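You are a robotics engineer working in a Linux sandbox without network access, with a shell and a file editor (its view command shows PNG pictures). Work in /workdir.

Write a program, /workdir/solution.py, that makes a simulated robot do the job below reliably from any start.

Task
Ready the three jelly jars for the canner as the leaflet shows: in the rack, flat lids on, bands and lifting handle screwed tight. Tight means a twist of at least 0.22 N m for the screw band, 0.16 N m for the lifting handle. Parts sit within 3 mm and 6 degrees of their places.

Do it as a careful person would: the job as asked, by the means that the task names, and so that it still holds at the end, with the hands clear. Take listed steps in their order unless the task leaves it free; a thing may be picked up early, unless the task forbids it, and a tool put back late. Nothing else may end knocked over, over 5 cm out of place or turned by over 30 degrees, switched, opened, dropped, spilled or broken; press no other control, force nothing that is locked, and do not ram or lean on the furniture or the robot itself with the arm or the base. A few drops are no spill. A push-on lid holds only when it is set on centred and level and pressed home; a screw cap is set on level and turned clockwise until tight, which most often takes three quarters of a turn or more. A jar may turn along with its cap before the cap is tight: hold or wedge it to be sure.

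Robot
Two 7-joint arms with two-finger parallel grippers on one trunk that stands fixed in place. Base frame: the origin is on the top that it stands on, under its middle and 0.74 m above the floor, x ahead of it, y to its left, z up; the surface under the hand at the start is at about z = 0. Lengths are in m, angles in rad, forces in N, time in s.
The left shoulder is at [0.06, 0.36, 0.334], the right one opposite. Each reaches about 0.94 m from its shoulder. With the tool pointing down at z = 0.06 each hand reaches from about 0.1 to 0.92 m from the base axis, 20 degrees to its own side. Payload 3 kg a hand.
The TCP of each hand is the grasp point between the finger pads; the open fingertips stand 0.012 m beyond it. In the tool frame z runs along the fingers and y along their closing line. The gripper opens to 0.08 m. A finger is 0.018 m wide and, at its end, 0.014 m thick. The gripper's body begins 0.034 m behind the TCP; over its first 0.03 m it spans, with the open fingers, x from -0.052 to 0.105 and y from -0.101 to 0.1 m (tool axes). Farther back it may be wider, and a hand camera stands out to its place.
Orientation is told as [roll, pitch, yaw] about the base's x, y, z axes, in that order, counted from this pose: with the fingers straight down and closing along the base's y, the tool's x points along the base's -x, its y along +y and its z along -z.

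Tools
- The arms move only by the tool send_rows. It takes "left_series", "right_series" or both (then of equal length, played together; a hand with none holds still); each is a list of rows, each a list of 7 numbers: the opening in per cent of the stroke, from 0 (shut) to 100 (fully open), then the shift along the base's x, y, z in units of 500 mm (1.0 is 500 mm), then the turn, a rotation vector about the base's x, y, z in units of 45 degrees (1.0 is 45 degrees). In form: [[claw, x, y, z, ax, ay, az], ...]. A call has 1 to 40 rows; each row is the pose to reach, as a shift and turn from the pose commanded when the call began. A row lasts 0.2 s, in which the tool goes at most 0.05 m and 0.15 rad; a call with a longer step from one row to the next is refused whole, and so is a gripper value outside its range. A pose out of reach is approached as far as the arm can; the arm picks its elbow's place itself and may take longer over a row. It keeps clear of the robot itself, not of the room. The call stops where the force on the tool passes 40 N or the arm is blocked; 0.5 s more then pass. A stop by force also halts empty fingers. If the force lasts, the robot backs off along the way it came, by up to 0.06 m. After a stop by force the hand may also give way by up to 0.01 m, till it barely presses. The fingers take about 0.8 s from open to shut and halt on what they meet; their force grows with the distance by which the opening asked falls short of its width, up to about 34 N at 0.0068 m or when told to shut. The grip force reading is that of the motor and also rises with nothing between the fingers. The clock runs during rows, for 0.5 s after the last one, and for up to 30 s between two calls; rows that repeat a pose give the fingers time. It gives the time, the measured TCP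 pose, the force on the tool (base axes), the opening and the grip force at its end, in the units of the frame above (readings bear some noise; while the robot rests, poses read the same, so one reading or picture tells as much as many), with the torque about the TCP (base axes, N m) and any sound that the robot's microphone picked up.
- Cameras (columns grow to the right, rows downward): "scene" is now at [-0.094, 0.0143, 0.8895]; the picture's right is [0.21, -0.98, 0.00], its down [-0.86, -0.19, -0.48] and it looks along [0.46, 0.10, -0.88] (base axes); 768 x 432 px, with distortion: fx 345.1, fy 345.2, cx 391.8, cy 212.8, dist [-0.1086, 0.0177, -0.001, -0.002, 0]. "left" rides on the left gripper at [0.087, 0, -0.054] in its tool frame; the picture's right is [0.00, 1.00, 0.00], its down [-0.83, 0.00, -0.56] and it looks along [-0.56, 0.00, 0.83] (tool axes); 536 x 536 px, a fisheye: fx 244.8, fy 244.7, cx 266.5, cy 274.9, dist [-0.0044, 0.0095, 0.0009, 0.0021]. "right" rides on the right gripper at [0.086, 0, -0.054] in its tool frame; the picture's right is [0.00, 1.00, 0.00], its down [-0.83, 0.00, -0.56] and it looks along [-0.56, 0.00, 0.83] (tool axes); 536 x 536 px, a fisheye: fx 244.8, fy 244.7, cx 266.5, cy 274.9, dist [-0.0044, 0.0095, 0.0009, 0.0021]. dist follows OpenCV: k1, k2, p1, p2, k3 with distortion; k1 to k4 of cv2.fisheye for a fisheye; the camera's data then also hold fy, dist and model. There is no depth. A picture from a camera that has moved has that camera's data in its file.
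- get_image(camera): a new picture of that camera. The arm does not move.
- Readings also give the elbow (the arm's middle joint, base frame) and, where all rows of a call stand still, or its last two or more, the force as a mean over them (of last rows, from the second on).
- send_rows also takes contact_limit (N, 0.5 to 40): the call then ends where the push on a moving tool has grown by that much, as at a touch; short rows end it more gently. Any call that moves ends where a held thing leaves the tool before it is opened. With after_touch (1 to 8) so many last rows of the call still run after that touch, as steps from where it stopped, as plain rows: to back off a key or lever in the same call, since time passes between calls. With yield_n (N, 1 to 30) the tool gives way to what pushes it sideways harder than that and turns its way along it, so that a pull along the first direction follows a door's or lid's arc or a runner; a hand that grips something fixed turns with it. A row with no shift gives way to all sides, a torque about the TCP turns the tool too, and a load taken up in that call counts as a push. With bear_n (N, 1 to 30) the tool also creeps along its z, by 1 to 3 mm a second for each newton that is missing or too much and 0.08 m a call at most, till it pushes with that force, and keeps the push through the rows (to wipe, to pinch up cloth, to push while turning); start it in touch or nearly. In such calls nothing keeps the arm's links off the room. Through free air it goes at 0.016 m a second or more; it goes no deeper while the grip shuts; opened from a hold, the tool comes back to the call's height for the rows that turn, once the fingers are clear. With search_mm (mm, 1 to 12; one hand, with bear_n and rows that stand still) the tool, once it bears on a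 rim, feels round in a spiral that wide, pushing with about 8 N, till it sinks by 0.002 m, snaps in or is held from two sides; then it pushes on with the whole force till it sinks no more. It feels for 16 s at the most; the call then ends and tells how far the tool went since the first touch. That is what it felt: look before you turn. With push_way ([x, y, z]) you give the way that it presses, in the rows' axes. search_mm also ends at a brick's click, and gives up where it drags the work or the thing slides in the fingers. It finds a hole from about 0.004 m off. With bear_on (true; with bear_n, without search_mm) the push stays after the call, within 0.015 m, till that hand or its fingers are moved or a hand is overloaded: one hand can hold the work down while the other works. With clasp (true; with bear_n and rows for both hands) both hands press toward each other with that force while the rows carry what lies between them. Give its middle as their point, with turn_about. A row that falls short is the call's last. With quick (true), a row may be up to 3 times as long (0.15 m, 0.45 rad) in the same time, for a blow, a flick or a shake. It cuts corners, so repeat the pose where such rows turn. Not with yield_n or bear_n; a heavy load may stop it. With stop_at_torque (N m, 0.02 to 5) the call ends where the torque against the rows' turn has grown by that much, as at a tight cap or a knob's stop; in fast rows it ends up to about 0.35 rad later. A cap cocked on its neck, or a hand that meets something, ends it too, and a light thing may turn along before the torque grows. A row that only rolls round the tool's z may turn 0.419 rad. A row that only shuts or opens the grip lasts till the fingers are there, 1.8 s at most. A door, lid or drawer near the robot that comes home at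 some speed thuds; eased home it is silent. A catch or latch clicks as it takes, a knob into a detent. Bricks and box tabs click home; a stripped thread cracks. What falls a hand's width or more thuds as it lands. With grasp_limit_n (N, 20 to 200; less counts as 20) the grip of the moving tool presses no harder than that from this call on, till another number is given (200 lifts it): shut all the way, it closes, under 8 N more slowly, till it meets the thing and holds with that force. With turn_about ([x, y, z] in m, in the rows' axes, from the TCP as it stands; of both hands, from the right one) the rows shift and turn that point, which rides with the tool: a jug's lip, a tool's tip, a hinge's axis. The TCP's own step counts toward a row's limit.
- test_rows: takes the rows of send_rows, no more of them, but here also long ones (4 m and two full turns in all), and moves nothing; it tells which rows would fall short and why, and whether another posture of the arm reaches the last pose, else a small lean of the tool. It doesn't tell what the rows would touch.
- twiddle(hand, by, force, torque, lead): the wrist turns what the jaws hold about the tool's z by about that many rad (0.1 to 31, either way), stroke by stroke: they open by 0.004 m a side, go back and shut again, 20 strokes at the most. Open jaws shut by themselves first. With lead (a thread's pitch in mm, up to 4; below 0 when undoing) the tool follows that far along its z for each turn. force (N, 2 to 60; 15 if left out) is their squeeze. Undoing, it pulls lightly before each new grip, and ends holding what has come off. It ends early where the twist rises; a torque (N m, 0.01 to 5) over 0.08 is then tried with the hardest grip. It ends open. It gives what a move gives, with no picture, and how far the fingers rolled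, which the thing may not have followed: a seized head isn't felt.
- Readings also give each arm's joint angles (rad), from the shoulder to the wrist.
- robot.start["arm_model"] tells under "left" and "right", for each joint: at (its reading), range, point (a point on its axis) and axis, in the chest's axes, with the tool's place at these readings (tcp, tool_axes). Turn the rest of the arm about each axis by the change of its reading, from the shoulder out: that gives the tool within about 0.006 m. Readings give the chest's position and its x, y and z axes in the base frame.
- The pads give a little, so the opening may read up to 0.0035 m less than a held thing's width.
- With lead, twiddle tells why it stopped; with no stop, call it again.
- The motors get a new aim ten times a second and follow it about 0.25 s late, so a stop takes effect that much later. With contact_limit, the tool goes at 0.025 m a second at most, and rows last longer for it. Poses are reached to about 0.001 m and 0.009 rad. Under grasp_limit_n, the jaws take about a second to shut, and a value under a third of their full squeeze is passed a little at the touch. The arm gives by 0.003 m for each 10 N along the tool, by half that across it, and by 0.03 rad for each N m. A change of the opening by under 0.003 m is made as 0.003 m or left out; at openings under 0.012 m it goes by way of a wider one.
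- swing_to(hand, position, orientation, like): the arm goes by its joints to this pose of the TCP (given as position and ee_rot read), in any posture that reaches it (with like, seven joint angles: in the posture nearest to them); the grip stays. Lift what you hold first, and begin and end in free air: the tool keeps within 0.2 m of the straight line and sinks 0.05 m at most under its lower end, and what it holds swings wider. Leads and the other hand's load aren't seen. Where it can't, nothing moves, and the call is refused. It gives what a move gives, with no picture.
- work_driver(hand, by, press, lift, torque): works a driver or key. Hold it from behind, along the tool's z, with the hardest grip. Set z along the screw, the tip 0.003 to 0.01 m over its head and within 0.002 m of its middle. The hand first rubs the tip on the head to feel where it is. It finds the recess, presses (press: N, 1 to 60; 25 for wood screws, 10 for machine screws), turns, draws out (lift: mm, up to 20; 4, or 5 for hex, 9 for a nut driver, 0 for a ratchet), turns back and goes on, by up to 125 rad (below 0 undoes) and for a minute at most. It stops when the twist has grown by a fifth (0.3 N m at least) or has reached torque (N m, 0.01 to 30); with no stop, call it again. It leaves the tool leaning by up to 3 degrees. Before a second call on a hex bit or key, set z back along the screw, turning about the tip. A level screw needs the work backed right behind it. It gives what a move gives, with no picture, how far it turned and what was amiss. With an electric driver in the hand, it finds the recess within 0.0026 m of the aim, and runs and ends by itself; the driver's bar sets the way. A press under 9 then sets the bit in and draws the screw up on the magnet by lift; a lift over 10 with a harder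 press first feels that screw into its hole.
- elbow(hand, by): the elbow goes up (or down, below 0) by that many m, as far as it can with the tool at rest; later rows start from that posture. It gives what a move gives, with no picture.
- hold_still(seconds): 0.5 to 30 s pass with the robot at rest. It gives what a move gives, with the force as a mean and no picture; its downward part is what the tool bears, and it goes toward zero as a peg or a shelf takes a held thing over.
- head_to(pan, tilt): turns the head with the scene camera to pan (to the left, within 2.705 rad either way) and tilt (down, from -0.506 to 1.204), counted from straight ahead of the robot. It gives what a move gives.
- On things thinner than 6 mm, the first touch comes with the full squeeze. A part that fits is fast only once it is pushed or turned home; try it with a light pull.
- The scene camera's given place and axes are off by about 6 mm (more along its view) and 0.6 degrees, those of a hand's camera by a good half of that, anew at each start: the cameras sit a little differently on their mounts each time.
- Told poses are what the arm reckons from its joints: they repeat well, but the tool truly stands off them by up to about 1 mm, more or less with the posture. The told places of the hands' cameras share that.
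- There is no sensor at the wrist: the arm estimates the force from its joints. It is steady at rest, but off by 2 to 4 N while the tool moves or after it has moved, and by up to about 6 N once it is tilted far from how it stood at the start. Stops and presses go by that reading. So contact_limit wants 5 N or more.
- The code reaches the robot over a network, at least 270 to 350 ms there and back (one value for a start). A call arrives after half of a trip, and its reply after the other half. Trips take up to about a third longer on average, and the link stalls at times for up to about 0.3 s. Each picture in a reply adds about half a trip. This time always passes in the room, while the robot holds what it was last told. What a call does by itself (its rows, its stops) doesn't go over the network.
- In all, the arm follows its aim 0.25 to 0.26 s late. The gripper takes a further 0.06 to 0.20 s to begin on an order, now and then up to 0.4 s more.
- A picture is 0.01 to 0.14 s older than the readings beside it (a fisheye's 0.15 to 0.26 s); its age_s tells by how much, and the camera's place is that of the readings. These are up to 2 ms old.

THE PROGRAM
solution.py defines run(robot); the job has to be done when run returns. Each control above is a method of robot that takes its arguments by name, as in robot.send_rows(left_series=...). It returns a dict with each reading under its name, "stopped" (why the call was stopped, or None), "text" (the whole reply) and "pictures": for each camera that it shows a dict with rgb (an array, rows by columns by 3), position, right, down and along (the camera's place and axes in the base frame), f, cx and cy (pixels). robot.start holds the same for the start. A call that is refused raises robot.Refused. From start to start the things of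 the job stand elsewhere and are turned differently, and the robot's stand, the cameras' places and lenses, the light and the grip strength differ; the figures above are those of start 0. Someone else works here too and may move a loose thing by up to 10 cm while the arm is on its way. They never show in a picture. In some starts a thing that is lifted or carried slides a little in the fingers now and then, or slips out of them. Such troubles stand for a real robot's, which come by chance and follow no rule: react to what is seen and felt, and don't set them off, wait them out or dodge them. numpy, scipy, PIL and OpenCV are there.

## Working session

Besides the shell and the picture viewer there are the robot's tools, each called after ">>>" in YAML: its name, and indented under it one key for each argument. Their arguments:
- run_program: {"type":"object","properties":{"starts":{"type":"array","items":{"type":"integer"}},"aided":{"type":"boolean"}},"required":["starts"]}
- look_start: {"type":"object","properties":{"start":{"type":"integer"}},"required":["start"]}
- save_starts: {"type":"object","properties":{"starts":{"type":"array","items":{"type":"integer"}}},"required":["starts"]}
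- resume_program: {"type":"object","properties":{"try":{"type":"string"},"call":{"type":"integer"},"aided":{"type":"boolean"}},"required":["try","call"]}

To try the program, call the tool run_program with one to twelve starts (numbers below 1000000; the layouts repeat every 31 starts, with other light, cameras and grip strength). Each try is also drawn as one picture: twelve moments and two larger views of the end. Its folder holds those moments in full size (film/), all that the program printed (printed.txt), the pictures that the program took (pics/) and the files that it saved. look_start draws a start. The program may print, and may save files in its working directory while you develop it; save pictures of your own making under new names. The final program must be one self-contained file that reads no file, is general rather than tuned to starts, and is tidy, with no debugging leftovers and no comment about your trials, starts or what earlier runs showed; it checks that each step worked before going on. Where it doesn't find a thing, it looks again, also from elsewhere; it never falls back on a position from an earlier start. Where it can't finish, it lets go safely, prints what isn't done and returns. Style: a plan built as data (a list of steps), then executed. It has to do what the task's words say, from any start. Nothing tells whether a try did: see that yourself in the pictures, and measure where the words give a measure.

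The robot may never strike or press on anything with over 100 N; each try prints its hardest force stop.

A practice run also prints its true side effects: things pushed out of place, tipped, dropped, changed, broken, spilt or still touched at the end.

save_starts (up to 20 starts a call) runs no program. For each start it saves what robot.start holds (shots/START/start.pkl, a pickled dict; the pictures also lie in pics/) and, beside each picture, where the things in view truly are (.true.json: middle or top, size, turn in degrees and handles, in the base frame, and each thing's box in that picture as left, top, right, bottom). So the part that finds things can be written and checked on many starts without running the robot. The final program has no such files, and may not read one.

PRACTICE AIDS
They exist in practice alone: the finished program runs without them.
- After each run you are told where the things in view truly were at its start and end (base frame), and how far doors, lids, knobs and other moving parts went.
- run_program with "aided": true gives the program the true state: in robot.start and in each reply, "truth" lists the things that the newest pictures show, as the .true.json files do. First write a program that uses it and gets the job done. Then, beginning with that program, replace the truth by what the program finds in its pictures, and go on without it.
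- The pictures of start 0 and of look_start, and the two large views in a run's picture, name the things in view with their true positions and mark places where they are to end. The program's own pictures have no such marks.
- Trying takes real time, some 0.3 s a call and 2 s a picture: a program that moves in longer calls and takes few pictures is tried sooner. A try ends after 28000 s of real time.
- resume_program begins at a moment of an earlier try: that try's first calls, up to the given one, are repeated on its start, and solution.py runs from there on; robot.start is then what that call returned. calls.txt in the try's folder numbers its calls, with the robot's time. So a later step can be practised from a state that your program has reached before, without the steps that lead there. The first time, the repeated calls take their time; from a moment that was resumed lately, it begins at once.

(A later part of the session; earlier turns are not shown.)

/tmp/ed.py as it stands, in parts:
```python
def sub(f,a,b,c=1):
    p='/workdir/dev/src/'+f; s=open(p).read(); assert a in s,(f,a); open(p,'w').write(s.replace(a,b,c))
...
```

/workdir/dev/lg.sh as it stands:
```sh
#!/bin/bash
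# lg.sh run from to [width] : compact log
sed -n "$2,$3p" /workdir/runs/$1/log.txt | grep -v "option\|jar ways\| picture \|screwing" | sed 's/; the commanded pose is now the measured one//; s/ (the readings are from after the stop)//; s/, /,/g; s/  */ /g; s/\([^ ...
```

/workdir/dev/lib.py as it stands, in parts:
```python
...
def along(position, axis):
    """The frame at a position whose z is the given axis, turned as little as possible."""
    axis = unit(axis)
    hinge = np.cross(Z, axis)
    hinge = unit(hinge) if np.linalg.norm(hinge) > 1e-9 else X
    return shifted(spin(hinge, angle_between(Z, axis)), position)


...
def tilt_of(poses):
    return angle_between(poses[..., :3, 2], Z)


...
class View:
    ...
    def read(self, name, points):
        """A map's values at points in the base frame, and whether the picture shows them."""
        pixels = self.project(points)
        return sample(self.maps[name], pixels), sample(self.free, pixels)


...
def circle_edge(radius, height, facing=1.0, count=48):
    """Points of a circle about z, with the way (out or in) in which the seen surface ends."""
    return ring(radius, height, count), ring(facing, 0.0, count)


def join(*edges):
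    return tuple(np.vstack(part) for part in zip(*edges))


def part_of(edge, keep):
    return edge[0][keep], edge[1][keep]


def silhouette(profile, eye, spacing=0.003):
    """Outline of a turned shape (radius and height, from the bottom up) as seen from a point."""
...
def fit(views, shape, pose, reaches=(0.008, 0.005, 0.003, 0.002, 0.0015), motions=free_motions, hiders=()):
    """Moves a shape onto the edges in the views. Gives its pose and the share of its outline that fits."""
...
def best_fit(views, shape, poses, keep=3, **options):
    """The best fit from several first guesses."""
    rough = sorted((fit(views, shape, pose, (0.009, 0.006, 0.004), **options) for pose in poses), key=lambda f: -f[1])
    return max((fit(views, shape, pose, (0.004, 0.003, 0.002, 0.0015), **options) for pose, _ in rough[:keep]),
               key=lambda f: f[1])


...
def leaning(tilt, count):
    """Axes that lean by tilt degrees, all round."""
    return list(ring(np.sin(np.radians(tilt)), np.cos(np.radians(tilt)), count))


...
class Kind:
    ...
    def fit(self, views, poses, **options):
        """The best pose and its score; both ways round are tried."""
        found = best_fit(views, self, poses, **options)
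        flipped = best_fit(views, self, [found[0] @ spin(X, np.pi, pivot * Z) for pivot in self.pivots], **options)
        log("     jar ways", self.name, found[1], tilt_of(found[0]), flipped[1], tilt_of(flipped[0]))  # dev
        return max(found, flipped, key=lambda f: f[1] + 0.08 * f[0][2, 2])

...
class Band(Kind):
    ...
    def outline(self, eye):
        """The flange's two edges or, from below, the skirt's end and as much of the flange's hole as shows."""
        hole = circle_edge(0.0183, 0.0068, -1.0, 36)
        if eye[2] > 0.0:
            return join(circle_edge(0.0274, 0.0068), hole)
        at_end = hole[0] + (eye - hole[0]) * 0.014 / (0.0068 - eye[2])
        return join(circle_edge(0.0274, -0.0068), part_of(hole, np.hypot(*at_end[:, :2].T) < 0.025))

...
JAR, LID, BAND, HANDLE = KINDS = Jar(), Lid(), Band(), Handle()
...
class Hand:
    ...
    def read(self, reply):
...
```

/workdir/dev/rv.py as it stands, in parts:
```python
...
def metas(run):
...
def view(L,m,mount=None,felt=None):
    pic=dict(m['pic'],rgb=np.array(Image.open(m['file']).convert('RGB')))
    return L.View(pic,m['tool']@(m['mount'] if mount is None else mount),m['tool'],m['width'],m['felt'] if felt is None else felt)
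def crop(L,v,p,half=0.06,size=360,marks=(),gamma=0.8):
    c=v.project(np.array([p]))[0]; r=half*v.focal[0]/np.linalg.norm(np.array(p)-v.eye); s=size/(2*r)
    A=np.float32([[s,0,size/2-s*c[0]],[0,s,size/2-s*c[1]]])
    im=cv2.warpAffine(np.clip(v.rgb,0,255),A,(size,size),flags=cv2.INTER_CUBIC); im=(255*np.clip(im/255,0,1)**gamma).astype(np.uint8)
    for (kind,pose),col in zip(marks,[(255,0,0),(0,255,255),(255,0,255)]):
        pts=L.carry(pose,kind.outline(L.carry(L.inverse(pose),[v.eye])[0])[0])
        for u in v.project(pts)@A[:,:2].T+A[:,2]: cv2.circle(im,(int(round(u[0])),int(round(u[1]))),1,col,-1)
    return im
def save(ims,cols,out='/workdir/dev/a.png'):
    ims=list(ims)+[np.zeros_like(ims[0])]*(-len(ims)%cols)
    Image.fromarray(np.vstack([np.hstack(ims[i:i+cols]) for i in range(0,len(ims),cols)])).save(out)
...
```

```bash
cd /workdir; dev/lg.sh 032_start73 100 176 230
```

```text
 found lid [ .4574 -.2722 .039 ] tilt 36 .62 apart .010
 found band [ .2825 -.3541 .0188] tilt 1 .93 apart 1.000
 ERR band [ .8 .9 -.5] tilt .0 true 0 [.282,-.355,.02] -92.0
 found band [ .4742 -.3798 .0199] tilt 4 .93 apart .193
 ERR band [ 1.9 .4 -.5] tilt .0 true 0 [.472,-.38,.02] 147.0
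 found band [ .3577 -.3583 .019 ] tilt 2 .92 apart .075
 ERR band [ .9 .7 -.5] tilt .0 true 0 [.357,-.359,.02] -16.0
 found band [ .3583 -.3589 .0199] tilt 174 .79 apart .001
 found band [ .2824 -.3554 .0269] tilt 26 .73 apart .008
 found band [ .4739 -.3796 .0234] tilt 167 .67 apart .004
 found handle [ .348 -.1032 .0891] tilt 85 .28 apart .332
 found handle [ .3142 -.0859 .0664] tilt 7 .26 apart .330
 found handle [ .0535 -.2859 .0086] tilt 73 .21 apart .647
 found handle [ .3322 -.0822 .0824] tilt 99 .14 apart .320
 found handle [ .3746 -.0965 .0206] tilt 76 .14 apart .306
 found handle [ .3495 -.0868 .0053] tilt 79 .13 apart .309
 found handle [ .3787 -.1091 .0152] tilt 79 .12 apart .316
 found handle [ .3649 -.0893 .0111] tilt 70 .10 apart .304
 found handle [ .3278 -.3526 .0114] tilt 65 .03 apart .562
STEP flip lid
route right [ .44 -.56 .34] [-.34 -.37 -.13 2.43 -.05 1.07 -2.01] 1 free top .34
 #37 r 75.3 [.4397,-.5602,.3396] [-.003,-.002,1.573] F [1.0,.3,.7] Tz .01 w .0799 .0 q [-.34,-.37,-.14,2.44,-.05,1.07,-2.01] 
 #38 l 76.7 [.4403,.3197,.3398] [.0,.0,-1.572] F [.6,.3,.4] Tz -.01 w .0691 .0 q [-.09,-.52,.18,2.56,.1,1.1,-1.55] 
route left [ .3738 -.2694 .1098] [ 1.12 .74 -.01 1.56 .01 .84 -1.78] 2 free top .34
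 #39 l 80.0 [.473,-.0073,.3148] [.026,-.105,-2.271] F [-.1,.9,.2] Tz -.01 w .0691 .1 q [.46,.02,.24,2.1,.12,1.0,-1.63] 
 #40 l 82.2 [.373,-.2689,.1099] [.0,-.002,-2.875] F [-.1,.9,1.7] Tz .11 w .0691 .0 q [1.14,.74,-.04,1.56,.04,.84,-1.79] 
 near lid [-1.9 -3.2] [-.2171 -.5563 . ] [-1.7 -2.6] .84
TROUBLE Traceback (most recent call last):
 File "solution.py",line 2377,in run
 move = job.plan_grasp(thing,None); assert job.take(thing,move)
 ~~~~~~~~^^^^^^^^^^^^^
 File "solution.py",line 1976,in take
 self.world.refine(thing,hand.look())
 ~~~~~~~~~~~~~~~~~^^^^^^^^^^^^^^^^^^^^
 File "solution.py",line 1311,in refine
 raise Trouble(f"the {kind.name} is not where it was seen")
<run_path>.Trouble: the lid is not where it was seen

 #42 l 84.8 [.3742,-.2691,.1199] [-.002,-.002,-2.885] F [1.0,.7,-.1] Tz -.04 w .0691 .0 q [1.13,.72,-.03,1.56,.03,.86,-1.79] 
STEP flip band
 #43 l 94.4 [.3742,-.2691,.12] [-.002,-.002,-2.876] F [.6,.8,.3] Tz -.02 w .076 .0 q [1.13,.72,-.03,1.56,.03,.86,-1.78] 
route left [ .3579 -.3583 .0985] [ 1.16 1.04 .03 1.04 -.03 1.06 -1.43] 1 free top .12
 #44 l 96.3 [.3575,-.3584,.0986] [-.003,-.002,-2.621] F [.5,1.2,-.8] Tz .05 w .076 .1 q [1.14,1.04,.06,1.04,-.06,1.06,-1.42] 
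 near band [-1.7 -2.1] [-.3619 -.5208 . ] [-1.4 -1.6] .86
 ERR band [-.9 -1.4 -.5] tilt .0 true 0 [.357,-.359,.02] -16.0
 #46 l 98.2 [.3565,-.3605,.0838] [.004,.004,-2.614] F [.1,.0,1.8] Tz .06 w .076 .0 q [1.15,1.08,.06,1.02,-.06,1.04,-1.41] 
 #47 l 101.6 [.3563,-.3604,.028] [-.002,-.003,-2.615] F [.7,.1,.3] Tz .13 w .076 .0 q [1.14,1.19,.06,.95,-.07,1.0,-1.41] 
 #48 l 103.7 [.3561,-.3605,.0281] [-.001,-.003,-2.618] F [.4,.7,1.1] Tz .17 w .0551 34.5 q [1.14,1.19,.07,.95,-.07,1.0,-1.41] 
 #49 l 105.4 [.3566,-.3599,.1014] [-.001,-.003,-2.618] F [-.4,1.3,-.7] Tz .02 w .0551 33.6 q [1.13,1.04,.08,1.03,-.08,1.07,-1.41] 
 #50 l 106.6 [.3561,-.36,.1113] [-.001,-.003,-2.618] F [-.5,.3,.7] Tz -.03 w .0551 34.2 q [1.13,1.03,.08,1.03,-.08,1.08,-1.41] 
TROUBLE there is no room to turn the band over
 #51 l 108.3 [.356,-.3598,.1212] [-.001,-.003,-2.618] F [1.0,.2,1.3] Tz -.12 w .0551 33.5 q [1.13,1.01,.08,1.03,-.08,1.1,-1.41] 
TROUBLE there is no room to turn the band over
 #52 l 110.0 [.3558,-.3599,.1306] [-.001,-.003,-2.618] F [1.2,.6,.8] Tz -.09 w .0551 34.0 q [1.13,1.0,.09,1.03,-.08,1.11,-1.41] 
TROUBLE there is no room to turn the band over
STEP look band
route left [.44 .24 .34] [ .19 -.47 .11 2.52 .05 1.09 -1.31] 2 held top .35
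```

```bash
cd /workdir; dev/lg.sh 032_start68 302 390 230
```

```text
STEP look band
route right [.3738 .0825 .3005] [ .97 .11 -.08 1.99 .22 1.22 .79] 1 free top .30
 #125 r 262.6 [.3737,.083,.3002] [-.002,.262,.002] F [3.1,-.2,-3.5] Tz -.09 w .0694 .0 q [.93,.11,-.04,1.99,.22,1.22,.79] ['stops so far: 1,the hardest at 40 N']
route right [.4328 .0205 .3005] [ .76 .11 .09 1.98 -.15 1.28 -.49] 1 free top .30
 #127 r 265.9 [.4331,.0208,.3006] [.002,.26,1.397] F [1.8,.8,-3.4] Tz -.11 w .0694 .0 q [.84,.11,-.0,1.97,-.14,1.28,-.5] ['stops so far: 1,the hardest at 40 N']
route right [.5065 .0878 .3005] [ .92 .2 -.1 1.94 -.24 .84 -2.13] 1 free top .30
 #129 r 269.8 [.5067,.0883,.3001] [.002,.258,3.098] F [1.1,.6,-2.7] Tz .01 w .0694 .1 q [.88,.2,-.06,1.94,-.25,.85,-2.12] ['stops so far: 1,the hardest at 40 N']
route right [.4063 .0826 .2059] [ 1.05 .29 -.21 2. .29 1.05 .67] 1 free top .30
 #131 r 275.2 [.4068,.0834,.2062] [-.004,.258,.002] F [2.5,.8,-2.8] Tz .03 w .0694 .0 q [1.02,.29,-.17,2.0,.28,1.05,.68] ['stops so far: 1,the hardest at 40 N']
route right [.445 .0529 .2059] [ .84 .3 .03 1.98 -.21 1.07 -.61] 1 free top .21
 #133 r 278.5 [.4451,.0528,.2055] [.002,.258,1.602] F [.0,1.9,-2.3] Tz .02 w .0694 .0 q [.86,.3,.01,1.98,-.2,1.07,-.62] ['stops so far: 1,the hardest at 40 N']
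route right [.474 .089 .2059] [ .97 .28 -.11 2.1 -.3 .62 -2.01] 1 free top .21
 #135 r 282.0 [.4739,.0897,.2056] [.0,.262,3.1] F [.4,1.5,-2.3] Tz -.04 w .0694 .1 q [.92,.28,-.06,2.09,-.32,.63,-1.99] ['stops so far: 1,the hardest at 40 N']
 rack rim [ .9021 -.6049] .8882
 rack turn .0 3.0
 holes [20,6,11] [-.4817 .8091 .0427] rms .2824
 ERR rack [-.4 .7 -. ] tilt .0 true 0 [.352,.19,.013] -90.0
 cup 0 .0 .0
 cup 1 .0 .0
 cup 2 .0 .0
 found jar [.4655 .3365 .0385] tilt 24 .70 apart .002
 found lid [ .2654 -.0069 .0316] tilt 1 .80 apart .176
 ERR lid [-.4 .5 .5] tilt .0 true 0 [.265,-.008,.029] -92.0
 found lid [ .2654 -.0069 .0316] tilt 0 .80 apart .002
 found lid [ .2654 -.0069 .0317] tilt 0 .80 apart .002
 found lid [ .4398 -.0137 .0265] tilt 2 .76 apart .003
 found lid [ .5469 -.0879 .0034] tilt 5 .74 apart .002
 found lid [ .5469 -.0879 .0035] tilt 3 .74 apart .003
 found band [ .4809 -.1404 .0142] tilt 14 .86 apart .003
 found band [ .4402 .0873 -.0051] tilt 6 .55 apart .232
 found band [ .4401 .0872 -.0052] tilt 5 .54 apart .232
 found band [.4273 .0886 .0519] tilt 37 .21 apart .239
 found band [.4573 .0825 .0558] tilt 15 .20 apart .229
 found band [.439 .0576 .0659] tilt 7 .19 apart .210
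 found handle [.3477 .1585 .0838] tilt 88 .28 apart .395
 found handle [.3586 .1119 .0642] tilt 4 .20 apart .431
 found handle [.3707 .1512 .0845] tilt 93 .19 apart .394
 found handle [.3659 .1858 .0549] tilt 2 .04 apart .359
 found handle [.4019 .1086 .0211] tilt 85 .03 apart .420
 found handle [.4609 .0282 .0108] tilt 88 .00 apart .490
TRUE [.44,.086,.008] 180
STEP back band
 #137 r 288.8 [.4738,.0898,.2057] [.0,.262,3.1] F [.6,1.6,-2.3] Tz -.06 w .0762 .0 q [.92,.28,-.06,2.09,-.32,.63,-1.99] ['stops so far: 1,the hardest at 40 N']
route right [.44 .086 .097] [ .96 .47 -.1 2.09 .08 .59 -1.54] 1 free top .21
 #138 r 290.5 [.4399,.0864,.0966] [.002,-.004,2.353] F [1.7,.4,-1.8] Tz .09 w .0762 .1 q [.92,.47,-.06,2.08,.05,.59,-1.52] ['stops so far: 1,the hardest at 40 N']
 #139 r 291.8 [.4398,.0858,.0865] [-.005,.002,2.358] F [2.6,1.6,-2.1] Tz .02 w .0762 .2 q [.92,.49,-.06,2.09,.05,.56,-1.52] ['stops so far: 1,the hardest at 40 N']
 #141 r 293.6 [.4402,.0864,.0719] [.004,-.002,2.356] F [.6,.6,.4] Tz -.04 w .0762 .0 q [.92,.53,-.05,2.07,.05,.55,-1.53] ['stops so far: 1,the hardest at 40 N']
 #142 r 297.0 [.4401,.086,.0166] [-.005,.002,2.356] F [2.2,2.7,-1.0] Tz .03 w .0762 .0 q [.9,.65,-.04,2.04,.04,.44,-1.52] ['stops so far: 1,the hardest at 40 N']
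 #143 r 298.7 [.4401,.086,.0166] [-.005,.002,2.356] F [2.3,2.7,-1.1] Tz .02 w .0549 30.1 q [.9,.65,-.04,2.04,.04,.44,-1.52] ['stops so far: 1,the hardest at 40 N']
 #144 r 300.5 [.44,.0857,.1017] [-.005,.002,2.356] F [1.3,3.2,-4.2] Tz -.04 w .0549 30.1 q [.9,.46,-.03,2.09,.02,.59,-1.51] ['stops so far: 1,the hardest at 40 N']
 #145 r 301.8 [.4399,.0854,.1117] [-.003,.002,2.358] F [.4,.4,-2.4] Tz -.08 w .0549 29.8 q [.92,.44,-.06,2.09,.04,.61,-1.52] ['stops so far: 1,the hardest at 40 N']
route right [.4399 .1109 .21 ] [ .76 .37 -.11 2.31 2.19 1.33 -1.66] 2 held top .21
 #146 r 305.1 [.3869,.08,.1473] [.714,-.595,1.241] F [-1.4,1.5,-2.5] Tz -.07 w .0549 29.7 q [.79,.36,-.07,2.19,1.2,1.02,-1.66] ['stops so far: 1,the hardest at 40 N']
 #147 r 307.8 [.44,.1104,.2097] [1.576,-.485,.0] F [-1.4,2.2,-.3] Tz -.04 w .0 20.8 q [.72,.37,-.07,2.31,2.18,1.32,-1.67] ['heard: thud','stops so far: 1,the hardest at 40 N','stopped (right hand): the held thing left the tool']
TROUBLE the band is no longer between the fingers
 #148 r 309.1 [.4401,.1102,.2193] [1.574,-.485,.002] F [-.5,2.7,-.6] Tz -.07 w .0 22.8 q [.72,.35,-.07,2.32,2.17,1.31,-1.66] ['stops so far: 1,the hardest at 40 N']
route right [.4062 .0892 .2059] [.81 .28 .05 2.03 .26 .98 .91] 1 free top .22
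 #149 r 312.0 [.3532,.1095,.1916] [.971,.394,.501] F [-1.4,1.4,.6] Tz .12 w .0 23.7 q [.78,.32,-.02,2.17,1.22,1.16,-.37] ['stops so far: 1,the hardest at 40 N']
 #150 r 314.7 [.4058,.0899,.2058] [.002,.264,-.207] F [2.5,.8,-2.3] Tz -.04 w .0 23.0 q [.81,.28,.04,2.03,.26,.98,.9] ['stops so far: 1,the hardest at 40 N']
route right [.4378 .0521 .2059] [ 1.08 .31 -.22 1.97 -.07 1.1 -.49] 1 free top .21
 #152 r 318.3 [.4377,.0529,.2059] [.0,.264,1.389] F [.8,1.9,-3.7] Tz .15 w .0 23.1 q [1.1,.31,-.24,1.97,-.06,1.1,-.5] ['stops so far: 1,the hardest at 40 N']
```

```bash
cd /workdir; dev/lg.sh 032_start68 214 230 330; echo; dev/lg.sh 032_start68 160 175 330; echo; dev/lg.sh 032_start81 226 241 330; dev/lg.sh 032_start81 165 181 330
```

```text
STEP back lid
 #81 r 167.8 [.5137,-.0856,.2059] [.0,.26,3.1] F [-.3,1.1,-2.3] Tz -.08 w .0694 .0 q [.3,.07,.25,2.42,-.36,.47,-2.25] 
route right [ .546 -.09 .097] [ .31 .41 .19 2.2 -.15 .54 -.96] 2 free top .21
 #82 r 170.4 [.5075,-.1301,.1857] [.002,.134,2.269] F [1.7,1.3,-4.1] Tz -.09 w .0694 .0 q [.3,.09,.2,2.39,-.25,.66,-1.58] 
 #83 r 172.3 [.5461,-.0902,.0973] [.005,-.001,1.569] F [.1,3.2,-2.5] Tz .17 w .0694 .0 q [.3,.42,.19,2.19,-.14,.55,-.96] 
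 #84 r 173.5 [.5463,-.0897,.0823] [-.003,-.003,1.572] F [1.4,.9,-2.7] Tz .08 w .0694 .1 q [.31,.45,.18,2.19,-.16,.51,-.96] 
 #86 r 175.3 [.5456,-.0904,.0678] [-.007,.005,1.571] F [1.1,1.3,-2.0] Tz .09 w .0694 .2 q [.33,.48,.17,2.19,-.18,.48,-.93] 
 #87 r 178.7 [.5461,-.0891,.0128] [.002,.002,1.572] F [2.5,1.6,-1.3] Tz .04 w .0694 .1 q [.35,.62,.14,2.14,-.21,.39,-.92] 
 #88 r 180.6 [.5472,-.0891,.0123] [.0,.0,1.572] F [-.1,-.6,6.9] Tz .05 w .0694 .2 q [.35,.62,.14,2.14,-.22,.39,-.92] 
 #89 r 181.9 [.5483,-.09,.0122] [.0,.004,1.572] F [.0,.1,-.5] Tz .03 w .065 .0 q [.35,.62,.14,2.14,-.22,.4,-.91] ['stops so far: 1,the hardest at 40 N','stopped in row 1 (right hand): the force on the tool passed its limit at 40 N']
 #90 r 183.4 [.5482,-.0898,.0122] [.0,.004,1.572] F [.4,1.3,-2.2] Tz .07 w .079 .0 q [.35,.62,.14,2.14,-.22,.4,-.91] ['stops so far: 1,the hardest at 40 N']
TROUBLE Traceback (most recent call last):

 #58 l 116.7 [.4396,-.0193,.21] [-1.573,-1.086,.002] F [2.2,-1.2,1.7] Tz -.18 w .0614 .0 q [.03,.31,.43,2.46,1.94,1.3,-2.34] 
route left [.44 .56 .34] [-.34 -.37 -.13 2.43 -.05 1.07 -2.01] 2 free top .34
 #59 l 119.6 [.4708,.2193,.2849] [-.122,-.885,-1.721] F [2.2,-2.1,1.5] Tz -.16 w .0614 .0 q [-.17,-.12,.18,2.42,.89,1.33,-2.23] 
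 #60 l 121.9 [.44,.5604,.3403] [-.001,-.007,-1.569] F [.8,-1.0,1.2] Tz .09 w .0614 .0 q [-.34,-.36,-.13,2.43,-.05,1.08,-2.01] 
route right [ .545 -.0897 .097 ] [ .54 .4 -.03 2.2 .02 .54 -1.08] 2 held top .21
 #61 r 125.7 [.4708,-.1347,.1625] [.729,-.028,.703] F [.1,2.2,-.9] Tz .11 w .0473 30.5 q [.16,.22,.13,2.3,.74,1.08,-.94] 
 #62 r 127.7 [.545,-.0894,.0965] [.003,-.003,1.567] F [-.2,1.0,-2.7] Tz .07 w .0473 30.3 q [.49,.41,.02,2.2,-.01,.54,-1.05] 
 grip lid (-.2 .0 7.3 p.0 r.0) slid (-1.2 1.6 1.4 p-1.3 r.0) .34 -> .89
 ERR lid by touch [-.8 . -.2] tilt .2 true 180 [.545,-.09,.089] 156.0
 #64 r 132.4 [.545,-.0892,.0229] [.002,.005,1.574] F [.1,2.6,-1.9] Tz .0 w .0473 29.8 q [.51,.58,-.0,2.16,-.0,.4,-1.06] 
 #65 r 135.6 [.5456,-.0888,.0123] [.0,.0,1.576] F [.0,.5,7.8] Tz .03 w .0473 30.2 q [.51,.61,.0,2.15,-.0,.38,-1.06] 
 #66 r 137.5 [.5457,-.0889,.0123] [.0,.0,1.576] F [.8,.1,-.3] Tz .03 w .0614 .0 q [.5,.61,.0,2.15,-.01,.38,-1.06] 
 #67 r 138.9 [.5448,-.0894,.0474] [-.002,.0,1.576] F [2.1,1.7,-3.2] Tz -.15 w .0614 .0 q [.5,.52,.01,2.18,-.01,.44,-1.06] 
 #68 r 140.4 [.5449,-.0898,.0975] [-.002,.0,1.576] F [1.7,2.4,-2.6] Tz -.07 w .0614 .1 q [.49,.4,.02,2.2,-.01,.54,-1.06] 
STEP look lid

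STEP back lid
 #84 r 166.7 [.5585,-.1229,.1909] [.0,-.002,3.1] F [1.9,.0,1.4] Tz -.12 w .0695 .0 q [.16,.21,.29,2.2,-.09,.74,-2.6] ['stops so far: 1,the hardest at 40 N']
route right [ .547 -.125 .097] [ .43 .37 .02 2.25 -.01 .51 -2.94] 1 free top .19
 #85 r 168.2 [.5469,-.1252,.097] [.002,-.002,-2.883] F [.0,.8,2.6] Tz .02 w .0695 .1 q [.4,.38,.04,2.25,-.03,.52,-2.93] ['stops so far: 1,the hardest at 40 N']
 #86 r 169.4 [.5468,-.1251,.0822] [.0,.005,-2.874] F [.7,.7,4.4] Tz -.13 w .0695 .1 q [.4,.41,.04,2.25,-.04,.48,-2.93] ['stops so far: 1,the hardest at 40 N']
 #88 r 171.1 [.5473,-.1249,.0689] [.0,-.003,-2.883] F [.1,2.0,2.4] Tz .08 w .0695 .1 q [.4,.44,.04,2.24,-.04,.46,-2.92] ['stops so far: 1,the hardest at 40 N']
 #89 r 174.5 [.5475,-.1249,.0124] [.0,-.003,-2.883] F [.9,.4,2.5] Tz .15 w .0695 .0 q [.4,.59,.04,2.2,-.07,.36,-2.9] ['stops so far: 1,the hardest at 40 N']
 #90 r 176.3 [.5474,-.1247,.012] [.0,-.003,-2.881] F [-.4,1.5,6.6] Tz .09 w .0691 .1 q [.4,.59,.04,2.2,-.07,.36,-2.9] ['stops so far: 1,the hardest at 40 N']
 #91 r 177.5 [.5476,-.1246,.012] [-.002,-.003,-2.883] F [.1,1.4,3.8] Tz -.05 w .0677 .1 q [.39,.59,.04,2.2,-.07,.36,-2.9] ['stops so far: 2,the hardest at 40 N','stopped in row 1 (right hand): the force on the tool passed its limit at 40 N']
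 #92 r 178.5 [.5473,-.1248,.0121] [.0,-.003,-2.881] F [-.2,-1.4,2.4] Tz -.04 w .0763 .1 q [.4,.59,.04,2.2,-.07,.36,-2.9] ['stops so far: 3,the hardest at 40 N','stopped in row 1 (right hand): the force on the tool passed its limit at 40 N']
TROUBLE Traceback (most recent call last):
 #60 l 115.7 [.4399,-.0194,.2097] [-1.571,-1.086,-.002] F [-.9,-2.5,-.2] Tz -.1 w .0616 .1 q [.03,.31,.43,2.46,1.94,1.3,-2.34] 
route left [.44 .56 .34] [-.34 -.37 -.13 2.43 -.05 1.07 -2.01] 2 free top .34
 #61 l 118.4 [.4365,.2011,.2101] [-.464,-.778,-1.426] F [-.2,-2.2,.1] Tz -.29 w .0616 .1 q [-.11,.0,.2,2.48,.85,1.24,-2.07] 
 #62 l 120.7 [.4398,.5603,.3398] [.001,-.005,-1.572] F [.4,.1,.6] Tz .12 w .0616 .0 q [-.34,-.37,-.13,2.44,-.05,1.07,-2.02] 
route right [ .545 -.1248 .097 ] [ .48 .37 -.03 2.26 .02 .51 -.61] 3 held top .21
 #63 r 123.8 [.4629,-.1209,.1666] [1.065,.34,.187] F [-1.6,.8,3.4] Tz -.25 w .0475 24.1 q [-.2,.27,.41,2.37,1.11,1.16,-.61] 
 #64 r 125.5 [.5237,-.1457,.127] [.419,.018,.543] F [.6,-1.0,3.1] Tz -.19 w .0475 23.6 q [.19,.29,.15,2.27,.54,.77,-.62] 
 #65 r 127.3 [.5448,-.1254,.0966] [.0,-.002,1.045] F [-2.3,-.1,3.7] Tz .06 w .0475 23.8 q [.46,.37,-.01,2.26,.01,.51,-.6] 
 grip lid (-.1 .0 8.0 p.0 r.0) slid (-.3 1.0 .9 p-.2 r.0) .47 -> .84
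 ERR lid by touch [-1.4 1. 1.4] tilt .1 true 179 [.545,-.127,.09] 86.0
 #67 r 131.8 [.5453,-.1249,.0227] [.0,.0,1.047] F [.4,1.5,2.0] Tz .03 w .0475 24.0 q [.45,.56,-.0,2.22,.0,.36,-.6] 
 #68 r 135.0 [.5464,-.1242,.0119] [.0,-.002,1.047] F [-.2,.6,8.9] Tz .09 w .0475 23.6 q [.45,.59,.0,2.21,.0,.35,-.6] 
 #69 r 136.6 [.5463,-.1242,.0123] [.0,-.002,1.047] F [-.9,2.5,2.0] Tz .01 w .0583 .0 q [.45,.58,.0,2.21,.0,.35,-.6] ['stops so far: 1,the hardest at 40 N','stopped in row 1 (right hand): the force on the tool passed its limit at 40 N']
 #70 r 138.0 [.5463,-.1242,.0518] [.0,-.002,1.047] F [.4,.4,2.1] Tz -.01 w .0616 .0 q [.45,.48,.0,2.24,-.0,.42,-.6] ['stops so far: 1,the hardest at 40 N']
 #71 r 139.5 [.5465,-.1243,.0972] [.0,-.002,1.047] F [-.2,1.3,1.5] Tz -.02 w .0616 .1 q [.44,.37,.01,2.26,-.0,.51,-.59] ['stops so far: 1,the hardest at 40 N']
STEP look lid
```

```bash
cd /workdir; cat /tmp/ed.py; cat dev/src/30_camera.py; python3 dev/build.py dev/lib.py; cat > /tmp/v1.py <<'E'
import sys; sys.path.insert(0,'/workdir/dev')
import lib as L, rv, numpy as np
ims=[]
for run,ns,p in (('032_start68',(126,128,130,132,134,136),(.44,.086,.008)),('032_start81',None,(.475,.085,.008))):
    M=rv.metas(run)
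    if ns is None:
        ns=[n for n,m in M.items() if any(t['name'].endswith('band') and t['tilt']>170 and t['centre'][2]<0.01 for t in m['truth'])][1:7]
    print(run,ns)
    for n in ns:
        v=rv.view(L,M[n]); ims.append(rv.crop(L,v,p,0.045,260))
rv.save(ims,6)
E
python3 /tmp/v1.py
```

```text
def sub(f,a,b,c=1):
    p='/workdir/dev/src/'+f; s=open(p).read(); assert a in s,(f,a); open(p,'w').write(s.replace(a,b,c))
def between(f,a,b,new):
    p='/workdir/dev/src/'+f; s=open(p).read(); i=s.index(a); j=s.index(b,i+1) if b else len(s); open(p,'w').write(s[:i]+new+s[j:])
# --------------------------------------------------------------------------- cameras

def camera_pose(picture):
    axes = np.transpose([picture["right"], picture["down"], picture["along"]])
    return frame(picture["position"], Rotation.from_matrix(axes).as_matrix())


def sample(image, pixels):
    """Values of an image between its pixels."""
    flat = np.asarray(pixels, np.float32).reshape(-1, 2)
    padded = np.pad(flat, ((0, -len(flat) % 512 or 512), (0, 0))).reshape(-1, 512, 2)
    values = cv2.remap(image, padded, None, cv2.INTER_LINEAR, borderMode=cv2.BORDER_REPLICATE)
    return values.reshape(-1, *image.shape[2:])[:len(flat)].reshape(*np.shape(pixels)[:-1], *image.shape[2:])


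def blur(image, sigma):
    return cv2.GaussianBlur(np.asarray(image, np.float32), (0, 0), sigma)


def ramp(value, low, high):
    return np.clip((value - low) / (high - low), 0.0, 1.0)


def chroma_of(rgb):
    light = np.log(blur(rgb, 0.8) + 6.0)
    return light[..., (0, 2)] - light[..., 1:2]


class View:
    """A picture with its lens and pose, its colours sorted by material, and what the gripper hides."""

    def __init__(self, picture, pose=None, tool=None, opening=STROKE, felt=None):
        self.pose = camera_pose(picture) if pose is None else pose
        self.tool = tool
        self.focal = np.array([picture["f"], picture["fy"]])
        self.middle = np.array([picture["cx"], picture["cy"]])
        self.dist, self.fisheye = np.asarray(picture["dist"], float), picture["model"] == "fisheye"
        self.rgb = blur(picture["rgb"], 0.7)
        self.free = self.free_mask(opening)
        self.felt = self.felt_colour() if felt is None else felt
        self.rgb *= np.exp(np.insert(FELT_CHROMA - self.felt, 1, 0.0)).astype(np.float32)

    @property
    def eye(self):
        return self.pose[:3, 3]

    def project(self, points):
        """Pixels of points in the base frame; those behind the lens fall outside the picture."""
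        local, k = (points - self.eye) @ self.pose[:3, :3], self.dist
        if self.fisheye:
            off = np.hypot(local[..., 0], local[..., 1]) + 1e-12
            angle = np.arctan2(off, local[..., 2])
            bent = angle * np.polyval([*k[::-1], 1.0], angle ** 2)
            return local[..., :2] * (bent / off)[..., None] * self.focal + self.middle
        x, y = np.moveaxis(local[..., :2] / np.maximum(local[..., 2:], 1e-6), -1, 0)
        r2 = x * x + y * y
        gain = np.polyval([k[4], k[1], k[0], 1.0], r2)
        flat = np.stack([x * gain + 2 * k[2] * x * y + k[3] * (r2 + 2 * x * x),
                         y * gain + k[2] * (r2 + 2 * y * y) + 2 * k[3] * x * y], -1)
        return np.clip(flat, -9.0, 9.0) * self.focal + self.middle

    def free_mask(self, opening):
        """One where the picture shows the room, zero at its rim and on the gripper."""
        free = np.zeros(self.rgb.shape[:2], np.uint8)
        if self.fisheye:
            cv2.circle(free, tuple(np.round(self.middle).astype(int).tolist()), len(free) // 2 - 10, 1, -1)
        else:
            free[:] = 1
        if self.tool is not None:
            parts = [grid((-0.032, 0.033), (y, y + 0.025), (-0.1, -0.033)) for y in np.arange(-0.15, 0.15, 0.025)]
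            for side in (-1.0, 1.0):
                inner = opening / 2.0 - 0.001
                parts += [grid((-0.01, 0.01), side * (inner + np.array([0.0, 0.017])), (-0.012, 0.013)),
                          grid((-0.012, 0.012), side * (inner + np.array([0.004, 0.028])), (-0.034, -0.008))]
            for part in parts:
                cv2.fillConvexPoly(free, cv2.convexHull(self.project(carry(self.tool, part)).astype(np.int32)), 0)
        return cv2.erode(free, np.ones((7, 7), np.uint8), borderValue=0).astype(np.float32)

    def felt_colour(self):
        """Red and blue against green on the table's felt, the greenest thing in view."""
        pixels = self.project(grid(np.linspace(0.15, 0.55, 30), np.linspace(-0.5, 0.5, 70), (0.0,)))
        table = sample(chroma_of(self.rgb), pixels)[sample(self.free, pixels) > 0.5]
        return np.median(table[table[:, 0] < np.percentile(table[:, 0], 20) + 0.08], 0)

    @cached_property
    def maps(self):
        """For each material a map from 0 to 1, and the logarithm of the brightness."""
        red, blue = np.moveaxis(chroma_of(self.rgb) - np.float32(FELT_CHROMA), -1, 0)
        felt = 1.0 - ramp(red, 0.07, 0.17)
        jelly = ramp(red, 0.42, 0.7) * ramp(red + blue, 0.45, 0.7)
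        gold = np.maximum(ramp(-blue, 0.35, 0.6) * ramp(-red - blue, -0.1, 0.15),
                          ramp(self.rgb[..., 1], 190.0, 220.0) * ramp(-red - blue, -0.15, 0.0))
        grey = ramp(red + blue, 0.1, 0.25) * ramp(blue - 0.25 * red, -0.16, -0.04) * (1.0 - ramp(red, 0.4, 0.55))
        wood = ramp(red, 0.15, 0.3) * ramp(0.25 * red - blue, 0.1, 0.22) * (1.0 - np.maximum(jelly, gold))
        plain = np.maximum(grey, 1.0 - np.max([felt, jelly, gold, wood], 0))
        light = np.log(blur(self.rgb[..., 1], 0.8) + 6.0)
        usual = np.average(light, weights=felt * self.free + 1e-6)
        dark = grey * (1.0 - ramp(light - usual, 0.3, 0.7))
        return {"felt": felt, "jelly": jelly, "gold": gold, "grey": grey, "wood": wood, "plain": plain, "dark": dark,
                "light": light}

    def cover(self, points):
        """Leaves out the part of the picture that a thing with these points takes up."""
        cv2.fillConvexPoly(self.free, cv2.convexHull(self.project(points).astype(np.int32)), 0.0)

    def read(self, name, points):
        """A map's values at points in the base frame, and whether the picture shows them."""
        pixels = self.project(points)
        return sample(self.maps[name], pixels), sample(self.free, pixels)


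def seen(views, name, points):
    """A map's mean over the views that show each point; zero where none does."""
    values, shown = np.swapaxes([view.read(name, points) for view in views], 0, 1)
    return (values * shown).sum(0) / np.maximum(shown.sum(0), 0.5)


def sheet(low, high, height, step):
    """A level grid of points, as an image whose rows go along x and whose columns go along y."""
    xs, ys = np.arange(low[0], high[0], step), np.arange(low[1], high[1], step)
    return grid(xs, ys, (height,)).reshape(len(xs), len(ys), 3)


def ring_mean(image, inner, outer, step):
    """Around each point of a sheet, the mean between two radii."""
    span = np.arange(-int(outer / step), int(outer / step) + 1) * step
    radius = np.hypot(span[:, None], span)
    kernel = ((radius >= inner) & (radius <= outer)).astype(np.float32)
    return cv2.filter2D(np.asarray(image, np.float32), -1, kernel / kernel.sum(), borderType=cv2.BORDER_CONSTANT)


def peaks(score, points, count, apart, least=-np.inf):
    """The points with the highest scores, no two of them close together."""
    score, points, found = score.ravel().copy(), points.reshape(-1, 3), []
    while len(found) < count and score.max(initial=-np.inf) > least:
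        found.append(points[np.argmax(score)])
        score[np.linalg.norm(points - found[-1], axis=1) < apart] = -np.inf
    return found


032_start68 (126, 128, 130, 132, 134, 136)
032_start81 [131, 133, 135, 137, 139, 143]
```

View /workdir/dev/a.png

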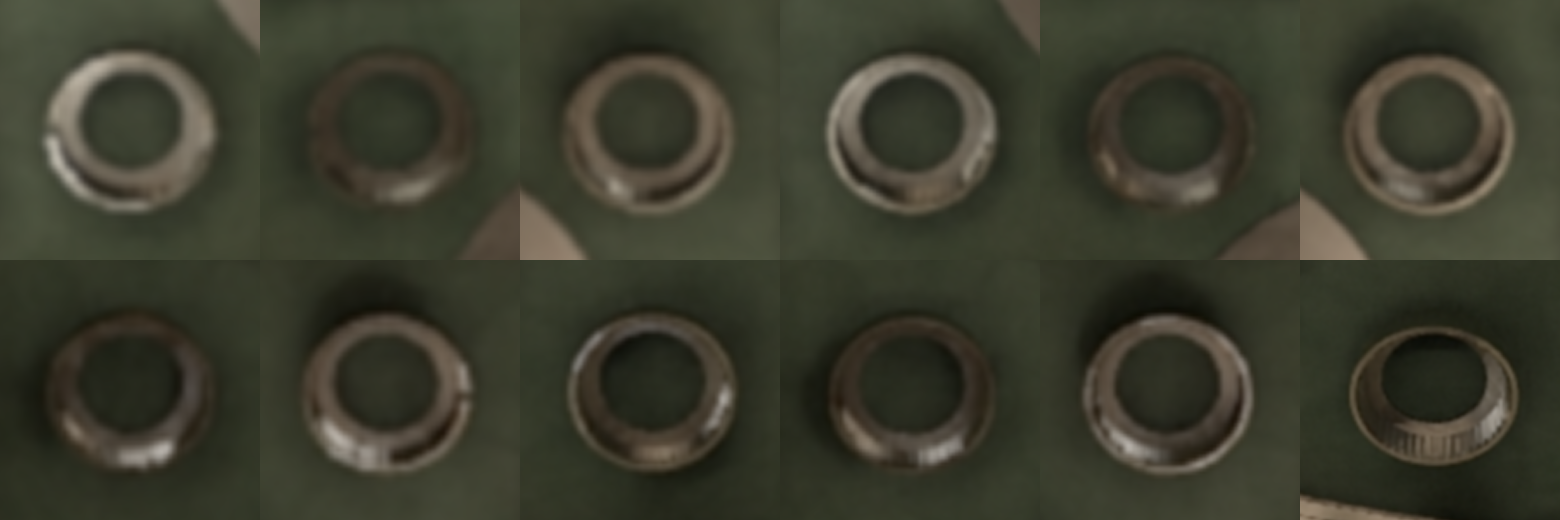

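```bash
cd /workdir; cat > /tmp/e1.py <<'E'
exec(open('/tmp/ed.py').read())
sub('36_things.py','''        """The flange's two edges or, from below, the skirt's end and as much of the flange's hole as shows."""''','''        """The flange's two edges or, from below, the skirt and as much of the flange's hole as shows."""''')
sub('36_things.py','''        return join(circle_edge(0.0274, -0.0068), part_of(hole, np.hypot(*at_end[:, :2].T) < 0.025))''','''        skirt = silhouette(((0.0, -0.0072), (0.0274, -0.0072), (0.0274, 0.0068), (0.0, 0.0068)), eye, 0.0036)
        return join(skirt, part_of(hole, np.hypot(*at_end[:, :2].T) < 0.025))''')
E
python3 /tmp/e1.py; python3 dev/build.py dev/lib.py; cat > /tmp/v2.py <<'E'
import sys; sys.path.insert(0,'/workdir/dev')
import lib as L, rv, numpy as np
L.log=lambda *a:None
ims=[]
for run,sets,p in (('032_start68',((126,128,130),(132,134,136)),(.44,.086,.008)),('032_start81',((131,133,135),(137,139,141)),(.475,.085,.008))):
    M=rv.metas(run); print(sorted(M)[-25:])
    for ns in sets:
        ns=[n for n in ns if n in M]
        V=[rv.view(L,M[n]) for n in ns]
        for start in (L.along(np.array(p),L.Z),L.along(np.array(p),-L.Z)):
            pose,s=L.best_fit(V,L.BAND,[start]); print(run,ns,'start up' if start[2,2]>0 else 'start down',pose[:3,3].round(4),'%.0f'%np.degrees(L.tilt_of(pose)),'%.2f'%s)
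        pose,s=L.BAND.fit(V,[L.along(np.array(p),a) for a in [L.Z]+L.leaning(20,6)]); print('   fit',pose[:3,3].round(4),'%.0f'%np.degrees(L.tilt_of(pose)),'%.2f'%s)
        ims+=[rv.crop(L,v,p,0.045,260,[(L.BAND,pose)]) for v in V]
rv.save(ims,6)
E
python3 /tmp/v2.py
```

```text
[34, 36, 41, 49, 63, 70, 72, 74, 76, 78, 80, 85, 98, 106, 119, 126, 128, 130, 132, 134, 136, 140, 151, 153, 155]
032_start68 [126, 128, 130] start up [ 0.4402  0.0871 -0.0074] 5 0.54
032_start68 [126, 128, 130] start down [0.4399 0.0855 0.0082] 174 0.59
   fit [ 0.4407  0.0874 -0.0065] 9 0.55
032_start68 [132, 134, 136] start up [ 0.4402  0.0871 -0.005 ] 5 0.54
032_start68 [132, 134, 136] start down [0.4396 0.0857 0.01  ] 175 0.60
   fit [ 0.4401  0.0872 -0.0051] 6 0.55
[40, 48, 66, 73, 75, 77, 79, 81, 83, 87, 100, 108, 122, 129, 131, 133, 135, 137, 139, 143, 151, 168, 175, 177, 179]
032_start81 [131, 133, 135] start up [0.4781 0.0864 0.001 ] 11 0.60
032_start81 [131, 133, 135] start down [0.4748 0.085  0.0085] 175 0.68
   fit [0.4781 0.0865 0.0009] 11 0.60
032_start81 [137, 139] start up [ 0.4753  0.086  -0.0033] 4 0.58
032_start81 [137, 139] start down [0.4745 0.0865 0.0103] 175 0.64
   fit [ 0.4758  0.0861 -0.0021] 6 0.57
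```

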